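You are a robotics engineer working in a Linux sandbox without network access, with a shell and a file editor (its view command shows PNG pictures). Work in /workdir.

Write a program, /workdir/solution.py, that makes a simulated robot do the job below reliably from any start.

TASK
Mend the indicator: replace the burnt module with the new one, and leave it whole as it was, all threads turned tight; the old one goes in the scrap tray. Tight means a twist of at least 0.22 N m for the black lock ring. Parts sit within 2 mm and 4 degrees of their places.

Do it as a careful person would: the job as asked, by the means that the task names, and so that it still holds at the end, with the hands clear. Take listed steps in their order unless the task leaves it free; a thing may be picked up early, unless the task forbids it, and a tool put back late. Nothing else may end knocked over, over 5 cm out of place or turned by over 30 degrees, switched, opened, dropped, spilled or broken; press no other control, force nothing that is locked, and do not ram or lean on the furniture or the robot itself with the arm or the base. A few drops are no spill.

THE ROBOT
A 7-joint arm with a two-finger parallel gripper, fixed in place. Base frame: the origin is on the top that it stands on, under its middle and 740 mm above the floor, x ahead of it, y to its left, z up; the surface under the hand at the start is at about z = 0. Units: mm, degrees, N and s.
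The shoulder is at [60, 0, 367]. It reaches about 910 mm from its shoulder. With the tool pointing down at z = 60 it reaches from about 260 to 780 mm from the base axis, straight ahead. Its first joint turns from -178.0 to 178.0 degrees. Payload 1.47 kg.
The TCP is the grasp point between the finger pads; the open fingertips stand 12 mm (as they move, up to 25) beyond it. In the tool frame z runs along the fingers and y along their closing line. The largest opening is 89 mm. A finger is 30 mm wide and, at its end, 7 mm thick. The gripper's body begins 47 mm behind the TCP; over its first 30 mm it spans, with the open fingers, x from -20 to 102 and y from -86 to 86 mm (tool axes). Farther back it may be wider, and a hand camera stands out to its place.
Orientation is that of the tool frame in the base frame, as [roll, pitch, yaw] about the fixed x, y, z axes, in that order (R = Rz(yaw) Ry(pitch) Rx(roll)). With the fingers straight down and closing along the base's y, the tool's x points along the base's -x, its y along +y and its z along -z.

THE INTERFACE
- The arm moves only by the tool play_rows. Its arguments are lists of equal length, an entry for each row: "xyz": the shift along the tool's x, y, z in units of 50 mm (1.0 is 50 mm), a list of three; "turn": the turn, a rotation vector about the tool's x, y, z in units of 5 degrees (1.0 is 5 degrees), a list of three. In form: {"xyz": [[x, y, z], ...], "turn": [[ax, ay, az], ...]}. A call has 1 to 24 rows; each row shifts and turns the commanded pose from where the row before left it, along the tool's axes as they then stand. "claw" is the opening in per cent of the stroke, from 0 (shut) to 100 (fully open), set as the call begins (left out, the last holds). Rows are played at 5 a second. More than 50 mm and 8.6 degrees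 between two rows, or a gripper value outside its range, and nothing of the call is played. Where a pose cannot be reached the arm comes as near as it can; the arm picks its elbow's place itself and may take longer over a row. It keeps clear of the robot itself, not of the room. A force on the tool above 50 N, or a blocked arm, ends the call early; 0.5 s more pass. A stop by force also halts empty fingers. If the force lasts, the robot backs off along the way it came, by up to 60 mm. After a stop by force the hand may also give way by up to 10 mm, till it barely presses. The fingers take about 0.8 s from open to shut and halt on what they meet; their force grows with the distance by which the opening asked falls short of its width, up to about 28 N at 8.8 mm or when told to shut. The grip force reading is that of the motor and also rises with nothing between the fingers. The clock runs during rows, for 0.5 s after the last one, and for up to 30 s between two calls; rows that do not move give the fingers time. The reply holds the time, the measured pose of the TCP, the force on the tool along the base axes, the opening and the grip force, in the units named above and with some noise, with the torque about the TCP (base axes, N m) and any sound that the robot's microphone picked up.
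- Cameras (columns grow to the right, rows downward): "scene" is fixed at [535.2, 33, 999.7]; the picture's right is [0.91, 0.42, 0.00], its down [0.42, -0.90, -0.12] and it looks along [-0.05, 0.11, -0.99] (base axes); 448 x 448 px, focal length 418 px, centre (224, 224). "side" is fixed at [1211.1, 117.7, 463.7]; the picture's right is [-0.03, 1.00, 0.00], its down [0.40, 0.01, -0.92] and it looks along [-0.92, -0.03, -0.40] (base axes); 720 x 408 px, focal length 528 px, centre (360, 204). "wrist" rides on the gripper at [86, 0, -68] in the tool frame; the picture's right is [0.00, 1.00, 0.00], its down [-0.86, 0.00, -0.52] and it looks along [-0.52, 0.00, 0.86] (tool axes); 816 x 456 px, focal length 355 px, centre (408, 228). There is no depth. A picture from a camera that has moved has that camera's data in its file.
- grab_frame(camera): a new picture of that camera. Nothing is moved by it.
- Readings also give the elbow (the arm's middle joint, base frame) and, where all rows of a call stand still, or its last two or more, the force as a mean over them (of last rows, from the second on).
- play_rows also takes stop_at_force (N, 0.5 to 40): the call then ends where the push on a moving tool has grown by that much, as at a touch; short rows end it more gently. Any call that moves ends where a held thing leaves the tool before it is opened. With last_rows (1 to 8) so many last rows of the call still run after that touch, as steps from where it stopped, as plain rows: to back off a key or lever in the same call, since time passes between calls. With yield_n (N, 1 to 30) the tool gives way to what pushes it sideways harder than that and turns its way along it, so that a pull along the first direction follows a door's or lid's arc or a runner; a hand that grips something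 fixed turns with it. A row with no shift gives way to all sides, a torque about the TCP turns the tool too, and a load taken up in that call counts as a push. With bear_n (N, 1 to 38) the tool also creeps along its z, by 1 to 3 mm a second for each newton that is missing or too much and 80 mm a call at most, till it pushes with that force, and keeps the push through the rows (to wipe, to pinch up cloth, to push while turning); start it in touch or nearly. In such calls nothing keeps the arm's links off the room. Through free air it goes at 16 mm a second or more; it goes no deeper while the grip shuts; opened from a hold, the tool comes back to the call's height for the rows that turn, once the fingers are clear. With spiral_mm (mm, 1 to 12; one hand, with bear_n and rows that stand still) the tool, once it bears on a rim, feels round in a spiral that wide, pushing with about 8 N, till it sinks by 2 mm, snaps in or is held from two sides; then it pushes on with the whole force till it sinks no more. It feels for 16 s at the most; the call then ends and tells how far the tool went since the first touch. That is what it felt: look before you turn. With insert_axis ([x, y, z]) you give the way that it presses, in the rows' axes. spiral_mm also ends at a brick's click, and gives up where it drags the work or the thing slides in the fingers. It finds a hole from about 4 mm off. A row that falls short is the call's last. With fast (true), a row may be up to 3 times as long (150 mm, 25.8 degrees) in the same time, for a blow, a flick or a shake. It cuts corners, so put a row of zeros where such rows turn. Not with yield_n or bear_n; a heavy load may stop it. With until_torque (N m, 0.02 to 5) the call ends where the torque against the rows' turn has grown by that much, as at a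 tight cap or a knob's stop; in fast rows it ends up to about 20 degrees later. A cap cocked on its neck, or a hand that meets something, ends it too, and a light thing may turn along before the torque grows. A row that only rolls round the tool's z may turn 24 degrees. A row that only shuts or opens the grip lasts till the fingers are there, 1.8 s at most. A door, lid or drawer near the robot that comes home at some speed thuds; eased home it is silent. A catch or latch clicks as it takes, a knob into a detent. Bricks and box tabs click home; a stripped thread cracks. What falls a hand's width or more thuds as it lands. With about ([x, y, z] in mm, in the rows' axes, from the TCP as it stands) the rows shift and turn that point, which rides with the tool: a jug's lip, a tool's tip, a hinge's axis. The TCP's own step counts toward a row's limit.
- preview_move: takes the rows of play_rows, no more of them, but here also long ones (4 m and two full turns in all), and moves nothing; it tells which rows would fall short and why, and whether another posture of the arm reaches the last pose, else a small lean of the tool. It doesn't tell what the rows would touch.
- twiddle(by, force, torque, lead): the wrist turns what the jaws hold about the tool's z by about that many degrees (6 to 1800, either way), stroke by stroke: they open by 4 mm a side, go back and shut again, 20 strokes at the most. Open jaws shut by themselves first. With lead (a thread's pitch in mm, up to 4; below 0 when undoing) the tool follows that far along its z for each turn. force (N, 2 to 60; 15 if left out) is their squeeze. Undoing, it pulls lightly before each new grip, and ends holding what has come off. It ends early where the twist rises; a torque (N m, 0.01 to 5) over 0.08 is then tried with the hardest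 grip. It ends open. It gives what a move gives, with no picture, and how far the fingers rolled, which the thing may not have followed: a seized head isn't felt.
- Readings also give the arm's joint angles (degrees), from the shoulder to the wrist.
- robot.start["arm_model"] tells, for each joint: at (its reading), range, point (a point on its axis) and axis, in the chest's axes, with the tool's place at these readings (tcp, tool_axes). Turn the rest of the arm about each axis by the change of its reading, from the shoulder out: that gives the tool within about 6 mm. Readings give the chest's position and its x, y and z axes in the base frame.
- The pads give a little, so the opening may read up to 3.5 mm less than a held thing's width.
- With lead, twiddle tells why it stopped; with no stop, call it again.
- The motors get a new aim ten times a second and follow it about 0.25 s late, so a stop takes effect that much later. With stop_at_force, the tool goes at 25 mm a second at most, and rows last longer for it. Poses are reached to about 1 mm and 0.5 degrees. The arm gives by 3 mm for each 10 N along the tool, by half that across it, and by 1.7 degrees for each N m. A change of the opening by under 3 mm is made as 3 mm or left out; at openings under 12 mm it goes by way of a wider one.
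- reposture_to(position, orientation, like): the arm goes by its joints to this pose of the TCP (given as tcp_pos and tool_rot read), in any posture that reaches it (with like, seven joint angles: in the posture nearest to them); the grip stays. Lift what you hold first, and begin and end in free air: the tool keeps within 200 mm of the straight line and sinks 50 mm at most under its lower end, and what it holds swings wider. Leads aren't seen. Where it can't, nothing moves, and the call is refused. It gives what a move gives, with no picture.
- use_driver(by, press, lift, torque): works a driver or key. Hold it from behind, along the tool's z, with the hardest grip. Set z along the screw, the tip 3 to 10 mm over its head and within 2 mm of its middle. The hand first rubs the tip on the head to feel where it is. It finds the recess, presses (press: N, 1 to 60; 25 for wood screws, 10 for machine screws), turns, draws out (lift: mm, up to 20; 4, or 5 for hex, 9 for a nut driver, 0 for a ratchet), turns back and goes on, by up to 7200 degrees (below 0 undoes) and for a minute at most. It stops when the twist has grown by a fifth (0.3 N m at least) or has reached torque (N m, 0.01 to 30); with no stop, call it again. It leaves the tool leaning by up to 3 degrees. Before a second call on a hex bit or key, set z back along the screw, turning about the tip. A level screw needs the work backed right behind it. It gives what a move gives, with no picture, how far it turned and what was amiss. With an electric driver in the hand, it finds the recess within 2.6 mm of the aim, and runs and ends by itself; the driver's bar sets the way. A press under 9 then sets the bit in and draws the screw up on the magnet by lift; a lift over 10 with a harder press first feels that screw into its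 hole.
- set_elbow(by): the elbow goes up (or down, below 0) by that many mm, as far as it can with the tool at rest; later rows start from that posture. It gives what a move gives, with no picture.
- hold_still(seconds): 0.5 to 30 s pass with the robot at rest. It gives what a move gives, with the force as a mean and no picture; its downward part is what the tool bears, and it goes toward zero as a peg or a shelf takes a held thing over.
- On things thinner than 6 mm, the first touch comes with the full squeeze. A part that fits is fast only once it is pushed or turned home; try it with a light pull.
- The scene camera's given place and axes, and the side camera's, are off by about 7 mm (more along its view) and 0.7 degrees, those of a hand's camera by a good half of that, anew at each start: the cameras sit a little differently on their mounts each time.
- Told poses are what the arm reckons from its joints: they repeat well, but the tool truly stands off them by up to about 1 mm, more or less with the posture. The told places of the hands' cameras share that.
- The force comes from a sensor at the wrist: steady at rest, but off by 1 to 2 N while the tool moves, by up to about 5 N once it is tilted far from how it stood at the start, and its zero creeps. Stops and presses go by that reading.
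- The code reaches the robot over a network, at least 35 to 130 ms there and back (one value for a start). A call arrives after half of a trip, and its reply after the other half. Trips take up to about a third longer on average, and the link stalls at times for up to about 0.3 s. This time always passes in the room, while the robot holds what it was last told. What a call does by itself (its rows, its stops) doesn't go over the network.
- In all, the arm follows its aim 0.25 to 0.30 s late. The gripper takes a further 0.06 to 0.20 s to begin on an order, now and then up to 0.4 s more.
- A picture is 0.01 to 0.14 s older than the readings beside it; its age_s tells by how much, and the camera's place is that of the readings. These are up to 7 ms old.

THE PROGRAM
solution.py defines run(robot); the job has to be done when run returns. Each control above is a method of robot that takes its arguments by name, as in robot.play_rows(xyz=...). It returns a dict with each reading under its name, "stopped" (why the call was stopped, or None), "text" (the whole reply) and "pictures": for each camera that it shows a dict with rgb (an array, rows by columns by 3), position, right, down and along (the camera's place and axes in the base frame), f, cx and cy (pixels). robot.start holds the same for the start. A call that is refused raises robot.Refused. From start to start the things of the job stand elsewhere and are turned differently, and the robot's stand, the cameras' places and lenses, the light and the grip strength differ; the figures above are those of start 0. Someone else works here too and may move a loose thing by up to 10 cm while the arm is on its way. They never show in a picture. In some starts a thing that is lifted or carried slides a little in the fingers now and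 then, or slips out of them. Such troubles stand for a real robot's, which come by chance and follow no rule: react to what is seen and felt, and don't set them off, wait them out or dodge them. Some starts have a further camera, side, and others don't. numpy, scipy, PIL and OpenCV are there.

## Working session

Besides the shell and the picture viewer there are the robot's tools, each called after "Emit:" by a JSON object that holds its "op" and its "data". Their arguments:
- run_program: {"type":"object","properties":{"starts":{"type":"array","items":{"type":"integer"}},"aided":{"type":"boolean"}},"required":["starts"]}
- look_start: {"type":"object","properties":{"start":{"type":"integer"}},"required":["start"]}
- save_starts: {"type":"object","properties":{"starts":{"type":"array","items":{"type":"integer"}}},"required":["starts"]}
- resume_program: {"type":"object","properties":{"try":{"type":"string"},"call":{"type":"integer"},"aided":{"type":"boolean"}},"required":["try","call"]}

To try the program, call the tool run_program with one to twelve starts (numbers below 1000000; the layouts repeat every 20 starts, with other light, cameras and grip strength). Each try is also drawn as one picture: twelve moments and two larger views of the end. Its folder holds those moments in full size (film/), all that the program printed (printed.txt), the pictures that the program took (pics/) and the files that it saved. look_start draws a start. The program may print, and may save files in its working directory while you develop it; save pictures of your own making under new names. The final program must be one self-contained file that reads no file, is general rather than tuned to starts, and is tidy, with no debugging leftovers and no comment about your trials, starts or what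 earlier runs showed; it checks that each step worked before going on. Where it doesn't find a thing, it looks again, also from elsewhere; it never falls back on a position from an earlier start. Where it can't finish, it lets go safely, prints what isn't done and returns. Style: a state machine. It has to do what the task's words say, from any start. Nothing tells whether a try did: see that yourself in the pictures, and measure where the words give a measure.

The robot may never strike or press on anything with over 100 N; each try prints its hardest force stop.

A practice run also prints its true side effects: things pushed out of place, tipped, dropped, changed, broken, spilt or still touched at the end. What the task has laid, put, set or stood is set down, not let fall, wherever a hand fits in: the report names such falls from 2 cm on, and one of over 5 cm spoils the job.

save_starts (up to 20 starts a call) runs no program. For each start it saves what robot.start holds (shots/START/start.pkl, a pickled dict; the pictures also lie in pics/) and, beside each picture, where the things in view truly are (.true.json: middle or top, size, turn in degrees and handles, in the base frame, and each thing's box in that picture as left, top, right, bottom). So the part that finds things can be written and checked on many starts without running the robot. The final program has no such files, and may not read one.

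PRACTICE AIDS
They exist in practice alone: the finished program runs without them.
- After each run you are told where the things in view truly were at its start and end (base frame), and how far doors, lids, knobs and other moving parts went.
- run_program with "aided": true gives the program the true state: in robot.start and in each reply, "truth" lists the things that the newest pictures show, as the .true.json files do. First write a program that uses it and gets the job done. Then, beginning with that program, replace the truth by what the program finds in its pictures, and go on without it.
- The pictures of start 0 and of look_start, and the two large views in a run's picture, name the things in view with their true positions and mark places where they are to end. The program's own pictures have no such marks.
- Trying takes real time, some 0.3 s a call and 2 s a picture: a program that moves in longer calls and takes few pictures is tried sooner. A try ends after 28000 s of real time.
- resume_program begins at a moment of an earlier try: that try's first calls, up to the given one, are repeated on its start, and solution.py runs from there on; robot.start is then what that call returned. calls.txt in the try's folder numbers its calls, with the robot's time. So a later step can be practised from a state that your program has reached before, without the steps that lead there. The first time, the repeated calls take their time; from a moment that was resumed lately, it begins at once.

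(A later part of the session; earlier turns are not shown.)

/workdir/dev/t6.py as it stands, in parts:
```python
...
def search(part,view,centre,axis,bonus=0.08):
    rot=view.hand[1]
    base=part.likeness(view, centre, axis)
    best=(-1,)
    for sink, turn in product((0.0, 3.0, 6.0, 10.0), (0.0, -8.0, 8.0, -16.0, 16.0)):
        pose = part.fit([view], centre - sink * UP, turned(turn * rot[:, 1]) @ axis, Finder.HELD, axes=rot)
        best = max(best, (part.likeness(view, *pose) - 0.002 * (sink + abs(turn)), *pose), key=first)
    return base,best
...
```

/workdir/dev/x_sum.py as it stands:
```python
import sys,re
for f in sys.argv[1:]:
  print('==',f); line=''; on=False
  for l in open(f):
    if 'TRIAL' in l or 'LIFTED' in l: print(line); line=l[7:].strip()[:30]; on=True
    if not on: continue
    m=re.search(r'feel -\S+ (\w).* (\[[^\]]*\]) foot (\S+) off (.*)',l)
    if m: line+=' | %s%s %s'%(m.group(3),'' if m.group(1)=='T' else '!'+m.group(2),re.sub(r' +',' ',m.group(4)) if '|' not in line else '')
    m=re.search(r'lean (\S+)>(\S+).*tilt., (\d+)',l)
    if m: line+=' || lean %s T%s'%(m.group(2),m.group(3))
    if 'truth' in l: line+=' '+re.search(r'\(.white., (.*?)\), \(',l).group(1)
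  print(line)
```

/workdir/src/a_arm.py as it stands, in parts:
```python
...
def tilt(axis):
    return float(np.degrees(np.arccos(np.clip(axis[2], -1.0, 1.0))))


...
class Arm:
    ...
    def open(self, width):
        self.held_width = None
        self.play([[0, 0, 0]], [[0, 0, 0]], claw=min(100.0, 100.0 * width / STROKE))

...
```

Emit:
{"op": "run_program", "data": {"starts": [32,31,28], "aided": true}}

```text
start 32: the program ran to its end; ended at 707 s after 351 calls; force stops 0; side effects: rw lens is still touched; picture: runs/023_start32/film.png
truly, at the start (base frame, mm): new module middle [471.0, 158.0, 11.0], turned -61.0 degrees; amber dome middle [516.0, -120.0, 65.0], turned -45.0 degrees; black lock ring middle [516.0, -120.0, 43.0], turned -45.0 degrees; scrap top [735.0, -212.0, 4.0], turned -45.0 degrees; spares tray middle [471.0, 158.0, 10.0], turned -61.0 degrees; leaflet middle [789.0, 1.0, 133.0], turned -37.0 degrees; scrap tray middle [735.0, -212.0, 10.0], turned -45.0 degrees
truly, at the end (base frame, mm): new module middle [471.0, 158.0, 11.0], turned -61.0 degrees; white diffuser middle [523.0, -121.0, 71.0], turned -36.0 degrees; amber dome middle [512.0, -119.0, 102.0], turned -34.0 degrees; black lock ring middle [420.0, -210.0, 8.0], turned 100.0 degrees; scrap top [735.0, -212.0, 4.0], turned -45.0 degrees; scrap tray middle [735.0, -212.0, 10.0], turned -45.0 degrees; leaflet middle [789.0, 1.0, 133.0], turned -37.0 degrees; spares tray middle [471.0, 158.0, 10.0], turned -61.0 degrees
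 -10.9 p 24.1 [-0.7, 0.6, -0.1] foot 80.0 off [-0.43 -0.44]
 662.3   feel -39.0 True [ 512.9 -118.3  106.8] h -23.5 p 23.9 [-0.4, -0.6, 0.6] foot 76.0 off [0.17 0.69]
 665.0   feel 10.0 False [ 513.  -118.1  116.9] h -8.0 p 24.1 [-0.3, 0.5, -0.3] foot 86.1 off [0.23 1.86]
 666.1   load [ 516.68 -118.62  107.43] moved [-0.  0. -0.] lean 23.8>23.8 w 41.2 #39 T ([512.0, -118.0, 101.0], 'tilt', 21, 'yaw', -43.0)
 666.1    truth [('amber', [512.0, -118.0, 101.0], 21, -43.0), ('white', [523.0, -122.0, 71.0], 24, -33.0), ('refle', None, None, None)]
 671.7 TRIAL 21 spin r 1.4
 674.1   feel -40.7 True [ 514.2 -123.2  106.7] h 30.9 p 24.0 [-0.5, 0.8, 0.2] foot 75.9 off [ 1.51 -0.56]
 675.4   feel -34.9 True [ 514.3 -123.7  106.6] h 25.5 p 24.2 [-0.7, 0.7, 0.6] foot 75.8 off [ 2.   -1.24]
 678.2   feel 10.2 False [ 514.1 -123.7  116.4] h 67.0 p 24.3 [-0.4, 0.1, -0.4] foot 85.6 off [-0.58 -0.03]
 679.4   load [ 515.74 -120.05  107.24] moved [0. 0. 0.] lean 23.8>23.8 w 41.2 #40 T ([514.0, -125.0, 101.0], 'tilt', 21, 'yaw', 32.0)
 679.4    truth [('amber', [514.0, -125.0, 101.0], 21, 32.0), ('white', [523.0, -118.0, 71.0], 23, -18.0), ('refle', None, None, None)]
 685.4 TRIAL 22 fast r 1.4
 687.1   feel -40.1 True [ 514.4 -117.9  108.4] h -18.4 p 23.6 [-0.4, 0.6, -0.2] foot 77.6 off [1.49 1.68]
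 688.7   feel -36.6 True [ 514.8 -117.9  106.7] h -23.8 p 23.8 [-0.9, 0.3, 0.7] foot 75.9 off [1.88 1.46]
 691.8   feel 10.1 False [ 515.5 -117.4  117. ] h -31.4 p 23.9 [-0.8, 0.9, -0.1] foot 86.2 off [2.35 1.63]
 693.0   load [ 518.58 -119.57  107.61] moved [ 0. -0. -0.] lean 23.8>23.8 w 41.2 #41 T ([514.0, -117.0, 102.0], 'tilt', 20, 'yaw', -66.0)
 693.0    truth [('amber', [514.0, -117.0, 102.0], 20, -66.0), ('white', [523.0, -122.0, 71.0], 24, -40.0), ('refle', None, None, None)]
 699.5 TRIAL 23 yield r 1.4
 701.5   feel -39.9 True [ 512.4 -119.   107.3] h -14.8 p 23.6 [-0.6, 0.5, 0.1] foot 76.5 off [-0.17  0.38]
 702.8   feel -35.5 True [ 512.9 -119.   107.3] h -14.7 p 23.6 [-0.7, 0.8, 0.3] foot 76.5 off [0.31 0.52]
 705.6   feel 9.5 False [ 513.3 -119.1  117.2] h 0.3 p 23.8 [-0.7, 0.6, 0.1] foot 86.4 off [0.6  1.49]
 706.8   load [ 517.05 -118.97  107.91] moved [ 0. -0.  0.] lean 23.8>23.8 w 41.2 #42 T ([512.0, -119.0, 102.0], 'tilt', 20, 'yaw', -34.0)
 706.8    truth [('amber', [512.0, -119.0, 102.0], 20, -34.0), ('white', [523.0, -121.0, 71.0], 24, -36.0), ('refle', None, None, None)]
not done: the lock ring is not seen to be home and tight
 706.8 end; setbacks 0 cpu 21

start 31: the program ran to its end; ended at 773 s after 321 calls; force stops 0; side effects: rw lens is still touched; picture: runs/023_start31/film.png
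truly, at the start (base frame, mm): new module middle [626.0, -100.0, 11.0], turned 155.0 degrees; amber dome middle [450.0, -30.0, 65.0], turned 180.0 degrees; black lock ring middle [450.0, -30.0, 43.0], turned 180.0 degrees; scrap top [230.0, -120.0, 4.0], turned 180.0 degrees; leaflet middle [475.0, -316.0, 133.0], turned -176.0 degrees; scrap tray middle [230.0, -120.0, 10.0], turned 180.0 degrees
truly, at the end (base frame, mm): new module middle [626.0, -100.0, 11.0], turned 155.0 degrees; reflector cup middle [450.0, -31.0, 56.0], turned -157.0 degrees; white diffuser middle [450.0, -31.0, 70.0], turned 169.0 degrees; amber dome middle [450.0, -31.0, 108.0], turned -165.0 degrees; black lock ring middle [451.0, 98.0, 8.0], turned 0.0 degrees; scrap top [230.0, -120.0, 4.0], turned 180.0 degrees; spares tray middle [626.0, -100.0, 10.0], turned 155.0 degrees; scrap tray middle [230.0, -120.0, 10.0], turned 180.0 degrees; leaflet middle [475.0, -316.0, 133.0], turned -176.0 degrees
448.8 -28.4 123.6] h 10.7 p 0.7 [0.0, 0.1, -0.6] foot 85.8 off [-0.85  0.72]
 676.4   load [448.82 -29.14 107.8 ] moved [-0. -0.  0.] lean 0.1>0.1 w 41.2 #35 T ([449.0, -30.0, 108.0], 'tilt', 0, 'yaw', -159.0)
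 676.4    truth [('amber', [449.0, -30.0, 108.0], 0, -159.0), ('white', [449.0, -30.0, 70.0], 0, 167.0), ('refle', [449.0, -30.0, 56.0], 0, -158.0)]
 679.4 TRIAL 20 wag r 1.0
 688.7   feel -40.3 True [451.4 -29.7  81.9] h -17.4 p 0.4 [0.0, -0.1, 0.6] foot 44.1 off [ 1.65 -0.34]
 698.3   feel 41.9 False [451.1 -29.6 124. ] h -2.3 p 0.5 [-0.1, 0.1, -0.3] foot 86.2 off [ 1.42 -0.27]
 699.4   load [451.2  -29.73 107.7 ] moved [0. 0. 0.] lean 0.1>0.1 w 41.2 #36 T ([451.0, -30.0, 108.0], 'tilt', 0, 'yaw', -172.0)
 699.4    truth [('amber', [451.0, -30.0, 108.0], 0, -172.0), ('white', [451.0, -30.0, 70.0], 0, 169.0), ('refle', [451.0, -30.0, 56.0], 0, -157.0)]
 705.0 TRIAL 21 spin r 1.4
 714.3   feel -39.8 True [450.8 -27.6  81.8] h -77.0 p -0.1 [0.0, 0.1, 0.1] foot 44.0 off [0.7  1.98]
 724.1   feel 42.0 False [450.7 -28.3 124.7] h 84.1 p -0.3 [0.1, 0.2, -0.5] foot 86.9 off [1.24 0.97]
 725.3   load [451.02 -28.55 108.3 ] moved [-0. -0.  0.] lean 0.1>0.1 w 41.2 #37 T ([451.0, -29.0, 108.0], 'tilt', 1, 'yaw', -85.0)
 725.3    truth [('amber', [451.0, -29.0, 108.0], 1, -85.0), ('white', [451.0, -29.0, 70.0], 0, 168.0), ('refle', [450.0, -29.0, 56.0], 0, -158.0)]
 730.3 TRIAL 22 fast r 1.4
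 739.6   feel -40.0 True [449.  -29.9  81.8] h -6.6 p 0.2 [0.0, 0.1, 0.1] foot 44.0 off [-0.75 -0.73]
 749.5   feel 42.0 False [449.2 -30.3 124.7] h -14.1 p 0.3 [0.3, 0.3, 0.1] foot 86.9 off [-0.51 -1.07]
 750.6   load [449.12 -30.55 108.5 ] moved [-0.  0. -0.] lean 0.1>0.1 w 41.2 #38 T ([449.0, -32.0, 109.0], 'tilt', 0, 'yaw', 177.0)
 750.6    truth [('amber', [449.0, -32.0, 109.0], 0, 177.0), ('white', [450.0, -32.0, 70.0], 0, 169.0), ('refle', [450.0, -31.0, 56.0], 0, -158.0)]
 752.6 TRIAL 23 yield r 1.4
 761.8   feel -39.9 True [450.  -30.1  81.6] h -4.2 p -0.0 [-0.2, 0.2, 0.5] foot 43.8 off [ 0.22 -0.88]
 771.7   feel 42.2 False [450.  -30.3 124.6] h 3.5 p 0.1 [-0.1, -0.1, -0.1] foot 86.8 off [ 0.29 -1.09]
 772.8   load [449.91 -30.53 108.4 ] moved [-0. -0. -0.] lean 0.1>0.1 w 41.2 #39 T ([450.0, -31.0, 108.0], 'tilt', 0, 'yaw', -165.0)
 772.8    truth [('amber', [450.0, -31.0, 108.0], 0, -165.0), ('white', [450.0, -31.0, 70.0], 0, 169.0), ('refle', [450.0, -31.0, 56.0], 0, -157.0)]
not done: the lock ring is not seen to be home and tight
 772.8 end; setbacks 0 cpu 19

start 28: the program ran to its end; ended at 744 s after 317 calls; force stops 0; side effects: rw lens is still touched; picture: runs/023_start28/film.png
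truly, at the start (base frame, mm): new module middle [594.0, 9.0, 11.0], turned 150.0 degrees; amber dome middle [450.0, 70.0, 65.0], turned 180.0 degrees; black lock ring middle [450.0, 70.0, 43.0], turned 180.0 degrees; scrap top [230.0, -20.0, 4.0], turned 180.0 degrees; scrap tray middle [230.0, -20.0, 10.0], turned 180.0 degrees
truly, at the end (base frame, mm): new module middle [594.0, 9.0, 11.0], turned 150.0 degrees; reflector cup middle [449.0, 70.0, 56.0], turned 159.0 degrees; white diffuser middle [449.0, 70.0, 70.0], turned 154.0 degrees; amber dome middle [449.0, 70.0, 108.0], turned -174.0 degrees; black lock ring middle [452.0, 200.0, 8.0], turned -2.0 degrees; scrap top [230.0, -20.0, 4.0], turned 180.0 degrees; spares tray middle [594.0, 9.0, 10.0], turned 150.0 degrees; scrap tray middle [230.0, -20.0, 10.0], turned 180.0 degrees; leaflet middle [475.0, -248.0, 133.0], turned -172.0 degrees
14  71.91 108.1 ] moved [-0. -0.  0.] lean -0.1>-0.1 w 41.3 #33 T ([450.0, 72.0, 108.0], 'tilt', 0, 'yaw', -173.0)
 636.9    truth [('amber', [450.0, 72.0, 108.0], 0, -173.0), ('white', [450.0, 71.0, 70.0], 0, 161.0), ('refle', [450.0, 71.0, 56.0], 0, 161.0)]
 642.7 TRIAL 20 wag r 1.0
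 652.1   feel -40.7 True [449.4  71.5  82. ] h 4.9 p -0.2 [0.2, -0.2, 0.5] foot 43.8 off [0.78 0.93]
 662.0   feel 42.2 False [449.3  71.6 125. ] h 12.3 p -0.0 [0.1, -0.5, -0.4] foot 86.8 off [0.76 1.09]
 663.0   load [449.57  71.78 108.1 ] moved [ 0.  0. -0.] lean -0.1>-0.1 w 41.3 #34 T ([450.0, 71.0, 108.0], 'tilt', 0, 'yaw', -179.0)
 663.0    truth [('amber', [450.0, 71.0, 108.0], 0, -179.0), ('white', [450.0, 71.0, 70.0], 0, 161.0), ('refle', [450.0, 71.0, 56.0], 0, 161.0)]
 670.6 TRIAL 21 spin r 1.4
 673.8   feel -39.9 True [448.2  67.9 108.6] h 38.1 p -0.0 [0.4, -0.6, -0.1] foot 70.4 off [-1.02 -2.18]
 681.1   feel -29.4 True [448.6  68.9  81.9] h -68.7 p -0.2 [0.1, -0.2, 0.2] foot 43.7 off [-0.75 -1.8 ]
 690.9   feel 42.3 False [449.2  69.1 125. ] h 92.6 p -0.2 [0.1, -0.4, -0.5] foot 86.8 off [-0.15 -1.01]
 692.0   load [449.18  69.35 108.1 ] moved [ 0. -0.  0.] lean -0.1>-0.1 w 41.3 #35 T ([450.0, 69.0, 108.0], 'tilt', 0, 'yaw', -98.0)
 692.0    truth [('amber', [450.0, 69.0, 108.0], 0, -98.0), ('white', [450.0, 69.0, 70.0], 0, 154.0), ('refle', [450.0, 69.0, 56.0], 0, 158.0)]
 700.8 TRIAL 22 fast r 1.4
 710.2   feel -39.9 True [448.5  70.8  81.9] h 4.8 p -0.1 [0.1, -0.5, 0.2] foot 43.7 off [-0.21  0.4 ]
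 720.0   feel 42.3 False [448.9  70.8 125.4] h -2.6 p -0.3 [0.2, -0.6, -0.3] foot 87.2 off [0.13 0.32]
 721.1   load [449.12  70.79 108.6 ] moved [ 0. -0.  0.] lean -0.1>-0.1 w 41.3 #36 T ([450.0, 70.0, 109.0], 'tilt', 0, 'yaw', 167.0)
 721.1    truth [('amber', [450.0, 70.0, 109.0], 0, 167.0), ('white', [449.0, 70.0, 70.0], 0, 154.0), ('refle', [449.0, 70.0, 56.0], 0, 159.0)]
 724.0 TRIAL 23 yield r 1.4
 733.3   feel -40.3 True [448.1  70.   81.8] h 10.0 p 0.1 [-0.1, -0.3, 0.1] foot 43.6 off [-0.68 -0.26]
 743.2   feel 42.4 False [448.   70.2 124.4] h 17.3 p 0.2 [0.2, -0.4, -0.4] foot 86.2 off [-0.72  0.02]
 744.3   load [448.44  70.37 107.7 ] moved [-0. -0.  0.] lean -0.1>-0.1 w 41.3 #37 T ([449.0, 70.0, 108.0], 'tilt', 0, 'yaw', -174.0)
 744.3    truth [('amber', [449.0, 70.0, 108.0], 0, -174.0), ('white', [449.0, 70.0, 70.0], 0, 154.0), ('refle', [449.0, 70.0, 56.0], 0, 159.0)]
not done: the lock ring is not seen to be home and tight
 744.3 end; setbacks 0 cpu 18
```

```bash
cd /workdir && python3 dev/x_sum.py runs/023_start*/printed.txt
```

```text
== runs/023_start28/printed.txt

TRIAL 0 wag r 1.0 | 44.1 [-0.31 1.11] || lean -0.1 T0 [449.0, 71.0, 70.0], 0, 180.0
TRIAL 1 spin r 1.0 | 44.2 [ 0.62 -0.74] || lean -0.1 T1 [451.0, 69.0, 70.0], 0, -179.0
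TRIAL 2 fast r 1.0 | 44.2 [ 1.12 -0.36] || lean -0.1 T0 [451.0, 70.0, 70.0], 0, -179.0
TRIAL 3 wag r 1.4 | 44.0 [-0.58 0.42] || lean -0.1 T0 [449.0, 70.0, 70.0], 0, -179.0
TRIAL 4 spin r 1.4 | 73.8 [-0.56 -1.87] | 44.0  || lean -0.1 T0 [450.0, 68.0, 70.0], 0, 178.0
TRIAL 5 fast r 1.4 | 43.9 [0.24 0.84] || lean -0.1 T0 [450.0, 71.0, 70.0], 0, -180.0
TRIAL 6 wag r 1.8 | 43.8 [-0.1 0.95] || lean -0.1 T0 [449.0, 70.0, 70.0], 0, -179.0
TRIAL 7 spin r 1.8 | 44.0 [-1.21 -1.83] || lean -0.1 T0 [449.0, 69.0, 70.0], 0, -179.0
TRIAL 8 fast r 1.8 | 55.1 [ 0.28 -1.66] | 44.0  || lean -0.1 T0 [451.0, 69.0, 70.0], 0, 171.0
TRIAL 9 wag r 1.0 | 44.0 [ 0.95 -1.07] || lean -0.1 T0 [451.0, 69.0, 70.0], 0, 171.0
TRIAL 10 spin r 1.0 | 70.6 [ 1.32 -0.5 ] | 70.3  || lean -0.1 T0 [451.0, 69.0, 70.0], 0, 169.0
TRIAL 11 fast r 1.0 | 43.9 [-0.41 -0.91] || lean -0.1 T0 [450.0, 69.0, 70.0], 0, 168.0
TRIAL 12 wag r 1.4 | 44.0 [0.52 1.03] || lean -0.1 T0 [450.0, 71.0, 70.0], 0, 170.0
TRIAL 13 spin r 1.4 | 44.2 [0.02 0.77] || lean -0.1 T1 [450.0, 71.0, 70.0], 0, 171.0
TRIAL 14 fast r 1.4 | 43.9 [1.6 0.8] || lean -0.1 T0 [451.0, 71.0, 70.0], 0, 167.0
TRIAL 15 yield r 1.8 | 70.5 [2.09 0.22] | 70.5  || lean -0.1 T0 [451.0, 70.0, 70.0], 0, 167.0
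TRIAL 16 wag r 1.8 | 70.0 [-1.12 1.49] | 43.8  || lean -0.1 T0 [450.0, 71.0, 70.0], 0, 167.0
TRIAL 17 spin r 1.8 | 43.9 [-1.5 -0.33] || lean -0.1 T1 [449.0, 70.0, 70.0], 0, 163.0
TRIAL 18 fast r 1.0 | 73.3 [0.8 0.62] | 43.7  || lean -0.1 T0 [451.0, 71.0, 70.0], 0, 161.0
TRIAL 19 yield r 1.0 | 43.9 [0.24 1.36] || lean -0.1 T0 [450.0, 71.0, 70.0], 0, 161.0
TRIAL 20 wag r 1.0 | 43.8 [0.78 0.93] || lean -0.1 T0 [450.0, 71.0, 70.0], 0, 161.0
TRIAL 21 spin r 1.4 | 70.4 [-1.02 -2.18] | 43.7  || lean -0.1 T0 [450.0, 69.0, 70.0], 0, 154.0
TRIAL 22 fast r 1.4 | 43.7 [-0.21 0.4 ] || lean -0.1 T0 [449.0, 70.0, 70.0], 0, 154.0
TRIAL 23 yield r 1.4 | 43.6 [-0.68 -0.26] || lean -0.1 T0 [449.0, 70.0, 70.0], 0, 154.0
== runs/023_start31/printed.txt

TRIAL 0 wag r 1.0 | 43.6 [1.12 1.02] || lean 0.1 T0 [451.0, -29.0, 70.0], 0, -179.0
TRIAL 1 spin r 1.0 | 43.8 [ 0.35 -0.79] || lean 0.1 T0 [450.0, -31.0, 70.0], 0, -180.0
TRIAL 2 fast r 1.0 | 43.7 [0.21 0.68] || lean 0.1 T0 [450.0, -30.0, 70.0], 0, -179.0
TRIAL 3 wag r 1.4 | 43.7 [1.17 0.72] || lean 0.1 T0 [451.0, -30.0, 70.0], 0, -178.0
TRIAL 4 spin r 1.4 | 43.6 [1.31 1.36] || lean 0.1 T0 [451.0, -30.0, 70.0], 0, -178.0
TRIAL 5 fast r 1.4 | 43.6 [1.55 0.68] || lean 0.1 T1 [452.0, -30.0, 70.0], 0, -177.0
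TRIAL 6 wag r 1.8 | 44.1 [1.23 1.55] || lean 0.1 T1 [451.0, -29.0, 70.0], 0, -177.0
TRIAL 7 spin r 1.8 | 70.5 [ 2.27 -0.11] | 70.5  || lean 0.1 T1 None, None, None
LIFTED; centred wag | 70.6 [0.4 0.43] | 70.3  | 70.1  || lean 0.1 T1 None, None, None
LIFTED; centred wag | 70.3 [-0.04 0.22] | 70.3  | 70.1  || lean 0.1 T2 [450.0, -30.0, 70.0], 0, 172.0
TRIAL 8 fast r 1.8 | 44.2 [ 1.27 -1.27] || lean 0.1 T1 [451.0, -31.0, 70.0], 0, 171.0
TRIAL 9 wag r 1.0 | 44.1 [ 1.23 -1.28] || lean 0.1 T1 [451.0, -31.0, 70.0], 0, 172.0
TRIAL 10 spin r 1.0 | 44.2 [-0.17 -0.08] || lean 0.1 T2 [450.0, -30.0, 70.0], 0, 169.0
TRIAL 11 fast r 1.0 | 43.9 [ 1.38 -0.72] || lean 0.1 T1 [451.0, -31.0, 70.0], 0, 170.0
TRIAL 12 wag r 1.4 | 43.4 [ 0.4 -1.57] || lean 0.1 T0 [450.0, -32.0, 70.0], 0, 172.0
TRIAL 13 spin r 1.4 | 43.6 [0.51 1.68] || lean 0.1 T1 [451.0, -29.0, 70.0], 0, 170.0
TRIAL 14 fast r 1.4 | 73.1 [ 1. -0.91] | 43.5  || lean 0.1 T0 [451.0, -31.0, 70.0], 0, 174.0
TRIAL 15 yield r 1.8 | 73.0 [0.91 1.86] | 69.9  || lean 0.1 T1 [451.0, -29.0, 70.0], 0, 173.0
TRIAL 16 wag r 1.8 | 43.3 [ 2.01 -0.11] || lean 0.1 T1 [451.0, -31.0, 70.0], 0, 171.0
TRIAL 17 spin r 1.8 | 70.6 [0.22 1.95] | 44.3  || lean 0.1 T0 [451.0, -29.0, 70.0], 0, 169.0
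TRIAL 18 fast r 1.0 | 44.4 [ 1.66 -0.41] || lean 0.1 T0 [451.0, -30.0, 70.0], 0, 168.0
TRIAL 19 yield r 1.0 | 44.1 [-0.86 0.21] || lean 0.1 T0 [449.0, -30.0, 70.0], 0, 167.0
TRIAL 20 wag r 1.0 | 44.1 [ 1.65 -0.34] || lean 0.1 T0 [451.0, -30.0, 70.0], 0, 169.0
TRIAL 21 spin r 1.4 | 44.0 [0.7 1.98] || lean 0.1 T1 [451.0, -29.0, 70.0], 0, 168.0
TRIAL 22 fast r 1.4 | 44.0 [-0.75 -0.73] || lean 0.1 T0 [450.0, -32.0, 70.0], 0, 169.0
TRIAL 23 yield r 1.4 | 43.8 [ 0.22 -0.88] || lean 0.1 T0 [450.0, -31.0, 70.0], 0, 169.0
== runs/023_start32/printed.txt

TRIAL 0 wag r 1.0 | 43.5 [ 1.45 -0.58] || lean 0.1 T0 [517.0, -121.0, 70.0], 0, -51.0
TRIAL 1 spin r 1.0 | 43.7 [0.53 1.45] || lean 0.1 T0 [517.0, -119.0, 70.0], 0, -50.0
TRIAL 2 fast r 1.0 | 43.8 [ 1.77 -0.05] || lean 0.1 T0 None, None, None
LIFTED; centred wag | 63.6 [ 0.56 -0.52] | 43.4  || lean 0.1 T0 [517.0, -121.0, 70.0], 0, -33.0
TRIAL 3 wag r 1.4 | 43.6 [ 0.42 -1.4 ] || lean 2.9 T0 [516.0, -121.0, 70.0], 0, -30.0
TRIAL 4 spin r 1.4 | 69.7 [-0.63 -0.33] | 43.8  || lean 2.9 T2 [516.0, -119.0, 70.0], 0, -40.0
TRIAL 5 fast r 1.4 | 44.0 [-2.86 -1.17] || lean 2.9 T2 [516.0, -121.0, 70.0], 0, -36.0
TRIAL 6 wag r 1.8 | 43.2 [ 0.37 -0.11] || lean 2.9 T1 [517.0, -120.0, 70.0], 0, -36.0
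TRIAL 7 spin r 1.8 | 70.5 [-0.26 0.76] | 70.5  || lean 2.9 T1 None, None, None
LIFTED; centred wag | 69.5 [ 1.15 -0.27] | 54.2  | 43.3![-3.0, 0.9, 4.4]  || lean 2.9 T1 [517.0, -120.0, 70.0], 0, -63.0
TRIAL 8 fast r 1.8 | 43.3 [0.62 1.4 ] || lean 2.9 T1 [517.0, -119.0, 70.0], 0, -64.0
TRIAL 9 wag r 1.0 | 43.3 [1.37 0.37] || lean 13.2 T2 None, None, None
LIFTED; centred wag | 69.0 [0.53 0.4 ] | 68.6  | 68.2  || lean 13.2 T7 None, None, None
LIFTED; centred wag | 68.4 [ 1.27 -0.68] | 68.3  | 68.2  || lean 13.2 T7 [523.0, -123.0, 71.0], 24, -41.0
TRIAL 10 spin r 1.0 | 70.0 [1.94 0.09] | 68.8  || lean 13.2 T7 None, None, None
LIFTED; centred wag | 70.0 [ 1.89 -0.41] | 68.8  | 68.5  || lean 13.2 T9 [521.0, -123.0, 71.0], 23, -58.0
TRIAL 11 fast r 1.0 | 74.4 [ 0.68 -1.19] | 73.0  || lean 13.2 T9 [520.0, -124.0, 71.0], 22, -63.0
TRIAL 12 wag r 1.4 | 73.8 [ 1.52 -0.22] | 71.9  || lean 13.2 T9 [521.0, -121.0, 71.0], 22, -38.0
TRIAL 13 spin r 1.4 | 71.4 [2.99 0.16] | 71.2  || lean 13.2 T9 [522.0, -121.0, 71.0], 22, -42.0
TRIAL 14 fast r 1.4 | 76.0 [0.35 0.82] | 75.0  || lean 23.8 T11 [521.0, -121.0, 71.0], 22, -37.0
TRIAL 15 yield r 1.8 | 76.6 [-0.56 0.97] | 76.6  || lean 23.8 T22 [523.0, -120.0, 71.0], 24, -32.0
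TRIAL 16 wag r 1.8 | 77.7 [-0.52 1.56] | 76.0  || lean 23.8 T23 [523.0, -120.0, 71.0], 23, -20.0
TRIAL 17 spin r 1.8 | 79.5 [-0.84 1.74] | 75.8  || lean 23.8 T20 [522.0, -114.0, 73.0], 24, -7.0
TRIAL 18 fast r 1.0 | 78.4 [1.38 0.55] | 76.2  || lean 23.8 T19 [523.0, -120.0, 71.0], 23, -21.0
TRIAL 19 yield r 1.0 | 76.6 [-0.43 0.52] | 75.9  || lean 23.8 T20 [523.0, -120.0, 71.0], 24, -19.0
TRIAL 20 wag r 1.0 | 80.0 [-0.43 -0.44] | 76.0  || lean 23.8 T21 [523.0, -122.0, 71.0], 24, -33.0
TRIAL 21 spin r 1.4 | 75.9 [ 1.51 -0.56] | 75.8  || lean 23.8 T21 [523.0, -118.0, 71.0], 23, -18.0
TRIAL 22 fast r 1.4 | 77.6 [1.49 1.68] | 75.9  || lean 23.8 T20 [523.0, -122.0, 71.0], 24, -40.0
TRIAL 23 yield r 1.4 | 76.5 [-0.17 0.38] | 76.5  || lean 23.8 T20 [523.0, -121.0, 71.0], 24, -36.0
```

```bash
cd /workdir && cat > dev/t8.py <<'E'
import re,glob,numpy as np,collections,sys
np.set_printoptions(precision=2,suppress=True,linewidth=200)
D=collections.defaultdict(list)
for f in sorted(glob.glob(sys.argv[1])):
    for l in open(f):
        m=re.search(r'study (.*?) like (\S+)/(\S+) n(\d+) raw \[ *(\S+) +(\S+) +(\S+) *\] tilt (\S+) .* T \(\[(.*?)\], .tilt., (\d+)',l)
        if m:
            t=np.array(eval(m.group(9))); c=np.array([float(m.group(k)) for k in (5,6,7)])
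            if t[2]>35: D[m.group(1)+' %d'%t[2]].append((float(m.group(3)),np.hypot(*(c-t)[:2]),c[2],float(m.group(8)),int(m.group(10))))
for p,v in sorted(D.items()):
    a=np.array(v); print(p,len(a),'like',a[:,0].min(),'xy',a[:,1].max().round(1),'z',a[:,2].min(),a[:,2].mean().round(2),a[:,2].max(),'tilt',np.sort(a[:,3])[-5:],'true',a[:,4].max())
E
python3 dev/t8.py 'runs/02[01]_start*/printed.txt'
```

```text
diffuser 70 14 like 0.68 xy 1.4 z 68.94 69.67 70.12 tilt [0.5 0.6 0.8 0.9 1.5] true 0.0
dome 65 29 like 0.92 xy 1.6 z 64.87 65.43 66.0 tilt [0.8 0.8 0.8 1.  1.1] true 0.0
lock ring 43 14 like 0.66 xy 1.3 z 42.14 42.8 43.31 tilt [1.8 2.  2.3 2.5 3.2] true 0.0
lock ring 48 14 like 0.68 xy 1.3 z 47.38 47.9 48.48 tilt [1.9 2.2 2.4 2.8 3.6] true 0.0
new module 51 15 like 0.87 xy 1.7 z 50.64 51.32 51.57 tilt [3.5 3.7 3.7 4.  4.4] true 0.0
reflector 56 14 like 0.68 xy 1.6 z 54.79 55.85 56.7 tilt [1.  1.  1.2 1.3 1.5] true 0.0
```

```bash
cd /workdir; ls; cat mk.sh; wc -l src/*.py dev/*.py; cat src/a_arm.py
```

```text
__pycache__
dev
mk.sh
old
pics
runs
shots
solution.py
src
start0
summ.py
#!/bin/bash
# mk.sh [extra files]: builds solution.py from src/, with dev extras appended
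cd /workdir && cat src/*.py "$@" > solution.py && python3 -m py_compile solution.py && wc -l solution.py
  230 src/a_arm.py
  193 src/b_view.py
  166 src/c_shape.py
  184 src/d_bench.py
  182 src/e_hand.py
  187 src/f_find.py
  280 src/g_job.py
   93 dev/base.py
   34 dev/exp_common.py
   12 dev/geo.py
   16 dev/kin.py
   38 dev/lib.py
   16 dev/mont.py
   75 dev/rec.py
    8 dev/t1.py
   17 dev/t2.py
    9 dev/t3.py
   25 dev/t4.py
   31 dev/t5.py
   39 dev/t6.py
    7 dev/t7.py
   11 dev/t8.py
   56 dev/x_dome.py
   12 dev/x_sum.py
 1921 total
"""Replaces the burnt module of an indicator lamp.

The hand camera is calibrated on the indicator's plate. Every part is then found by laying its
outline on the pictures, and a state machine strips the lamp and builds it up again.
"""
from contextlib import suppress
from enum import Enum, auto
from functools import cached_property
from itertools import chain, product

import cv2
import numpy as np
from numpy.lib.stride_tricks import sliding_window_view
from scipy import ndimage
from scipy.spatial.transform import Rotation

UP = np.array([0.0, 0.0, 1.0])
SHOULDER = np.array([60.0, 0.0, 367.0])
FLANGE = 247.0
STROKE = 89.0
HIGH = 340.0


class Trouble(Exception):
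    """A step did not work; the state machine may try it again."""


class Missing(Trouble):
    """A thing was not found, from any side."""


class Dropped(Trouble):
    """The held part has left the fingers."""


# ---------------------------------------------------------------- geometry

def wrap(angle):
    return (angle + 180.0) % 360.0 - 180.0


def first(items):
    return items[0]


def at(xy, z):
    """Places at the level z."""
    xy = np.asarray(xy, float)[..., :2]
    return np.concatenate([xy, np.broadcast_to(z, xy.shape[:-1])[..., None]], axis=-1)


def apart(here, there):
    """Distance across the table."""
    return np.linalg.norm(np.asarray(here)[..., :2] - np.asarray(there)[..., :2], axis=-1)


def direction(heading, lean=90.0):
    """The unit vector that leans from the vertical towards heading."""
    heading, lean = np.radians([heading, lean])
    return np.array([np.sin(lean) * np.cos(heading), np.sin(lean) * np.sin(heading), np.cos(lean)])


def bearing(vector):
    return float(np.degrees(np.arctan2(vector[1], vector[0])))


def tilt(axis):
    return float(np.degrees(np.arccos(np.clip(axis[2], -1.0, 1.0))))


def radial(pos):
    return bearing(pos[:2] - SHOULDER[:2])


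def turned(rotvec):
    return Rotation.from_rotvec(rotvec, degrees=True).as_matrix()


def frame(axis):
    """Some axes whose z is axis."""
    side = np.cross([0.0, 1.0, 0.0] if abs(axis[1]) < 0.9 else [1.0, 0.0, 0.0], axis)
    side /= np.linalg.norm(side)
    return np.stack([side, np.cross(axis, side), axis], axis=1)


# ---------------------------------------------------------------- the arm

def attitude(heading, pitch=0.0):
    """Tool axes with a level closing line; the camera lies towards heading, and pitch raises it."""
    return Rotation.from_euler('ZYX', [heading, -pitch, 180.0], degrees=True).as_matrix()


def within_reach(pos, heading, pitch):
    """Whether the arm takes a pose with its joints well inside their ranges."""
    flange = pos - FLANGE * attitude(heading, pitch)[:, 2] - SHOULDER
    return np.hypot(*flange[:2]) > 232.0 and np.linalg.norm(flange) < 700.0 and abs(wrap(heading - radial(pos))) < 111.0


def route(start, end, step):
    """Poses on a way that bends round the shoulder; the wrist never rolls through its dead zone."""
    start, end = (np.array([apart(pos, SHOULDER), radial(pos), pos[2], wrap(heading - radial(pos)), pitch])
                  for pos, heading, pitch in (start, end))
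    way = end - start
    way[1] = wrap(way[1])
    length = np.linalg.norm([way[0], np.radians(way[1]) * max(start[0], end[0]), way[2]])
    count = int(np.ceil(max(1.0, length / step, np.hypot(way[1] + way[3], way[4]) / 7.5)))
    return [(at(SHOULDER + radius * direction(angle), z), angle + roll, pitch)
            for radius, angle, z, roll, pitch in np.linspace(start, start + way, count + 1)[1:]]


def fingertip(width):
    """How far the fingertips stand beyond the TCP at an opening."""
    return float(np.interp(width, [22, 32, 40, 48, 58, 70, 89], [25.6, 25.2, 24.6, 23.5, 21.8, 19.0, 12.5]))


def finger_boxes(width, tip, grow=0.0):
    """Boxes (low, high) in the tool frame that hold the fingers."""
    boxes = []
    for half, thick, near, far in ((15.0, 7.5, 0.0, 15.0), (16.0, 13.0, 15.0, 39.0), (18.0, 36.0, 39.0, 73.0)):
        for side in (-1.0, 1.0):
            inner, outer = side * width / 2, side * (width / 2 + thick + grow)
            boxes.append((np.array([-half - grow, min(inner, outer), tip - far]),
                          np.array([half + grow, max(inner, outer), tip - near + grow])))
    return boxes


def box_points(boxes, spacing):
    """Points on the lower face and the two x faces of each box."""
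    points = []
    for low, high in boxes:
        x, y, z = (np.linspace(a, b, int((b - a) / spacing) + 2) for a, b in zip(low, high))
        points += product(x, y, z[-1:])
        points += product(x[[0, -1]], y, z[:-1:2])
    return np.array(points)


BODY = box_points([((-20.0, -86.0, -77.0), (102.0, 86.0, -47.0)), ((-55.0, -60.0, -260.0), (115.0, 60.0, -77.0))], 16.0)


class Arm:
    """Moves in base coordinates, reckoned from the measured pose."""

    def __init__(self, robot):
        self.robot = robot
        self.held_width = None
        self.read(robot.start)

    @property
    def pose(self):
        return self.pos, self.heading, self.pitch

    @property
    def skew(self):
        """How far the elbow or the wrist has wandered to one side, where the arm is less exact and may get stuck."""
        return max(abs(self.joints[2]), abs(self.joints[4]))

    def read(self, reply):
        self.pos = np.array(reply['tcp_pos'], float)
        self.rot = Rotation.from_euler('xyz', reply['tool_rot'], degrees=True).as_matrix()
        self.pitch, self.heading = -reply['tool_rot'][1], reply['tool_rot'][2]
        self.width = reply['grip_width']
        self.twist = reply['wrist_torque'][2]
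        self.joints = reply['joint angles']
        stop = reply.get('stopped') or ''
        if self.held_width is not None and ('left the tool' in stop or self.width < 0.3 * self.held_width):
            self.held_width = None
            raise Dropped('it slipped out of the fingers')
        return stop

    def play(self, xyz, turn, **options):
        """Plays up to 24 rows; tells whether a stop that was asked for ended them."""
        stop = self.read(self.robot.play_rows(xyz=xyz, turn=turn, **options))
        if stop and 'asked' not in stop:
            raise Trouble(stop)
        return bool(stop)

    def move(self, pos, heading, pitch=0.0, step=30.0, **options):
        poses = route(self.pose, (pos, heading, pitch), step)
        for begin in range(0, len(poses), 23):
            here, rot, xyz, turn = self.pos, self.rot, [], []
            for there, *angles in poses[begin:begin + 23]:
                goal = attitude(*angles)
                xyz.append((rot.T @ (there - here) / 50.0).tolist())
                turn.append((Rotation.from_matrix(rot.T @ goal).as_rotvec(degrees=True) / 5.0).tolist())
                here, rot = there, goal
            if self.play(xyz + [[0, 0, 0]], turn + [[0, 0, 0]], **options):
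                return True
        return False

    def settle(self, pos, heading, pitch=0.0):
        """Corrects the pose until it reads as near to pos as the arm's steps allow."""
        for within in (0.35, 0.4, 0.45, 0.55, 0.65, 0.8, 1.0, 2.0):
            if apart(self.pos, pos) < within and abs(self.pos[2] - pos[2]) < 0.6 + within \
                    and max(abs(wrap(self.heading - heading)), abs(self.pitch - pitch)) < 0.6 + within:
                return
            self.move(pos, heading, pitch, step=15.0)
        raise Trouble('the arm does not reach its aim')

    def feel(self, shift, force, step):
        """Goes straight by shift until the tool is pushed back with force; tells whether it was."""
        count = int(np.ceil(np.linalg.norm(shift) / step))
        row = (self.rot.T @ shift / max(count, 1) / 50.0).tolist()
        chunks = [min(24, count - done) for done in range(0, count, 24)]
        return any(self.play([row] * rows, [[0, 0, 0]] * rows, stop_at_force=force) for rows in chunks)

    def screw(self, angle, lead, step, **options):
        """Rolls about the tool's z, clockwise from above, and advances by lead for each turn."""
        count = int(np.ceil(abs(angle) / step))
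        part = angle / count
        return self.play([[0, 0, lead * part / 360.0 / 50.0]] * count, [[0, 0, part / 5.0]] * count, **options)

    def open(self, width):
        self.held_width = None
        self.play([[0, 0, 0]], [[0, 0, 0]], claw=min(100.0, 100.0 * width / STROKE))

    def shut(self):
        self.play([[0, 0, 0]], [[0, 0, 0]], claw=0.0)

    def rest(self):
        self.read(self.robot.hold_still(seconds=0.5))

    def unfold(self, heading):
        """Goes high up, into the posture with the elbow up and the wrist in the middle of its range."""
        pos = at(SHOULDER + 400.0 * direction(heading), HIGH)
        self.move(at(self.pos, max(HIGH, self.pos[2])), self.heading, self.pitch)
        try:
            self.read(self.robot.reposture_to(position=pos.tolist(), orientation=[180.0, 0.0, heading],
                                              like=[heading, -15.0, 0.0, 130.0, 0.0, 65.0, 0.0]))
        except self.robot.Refused:
            self.move(pos, heading)
```

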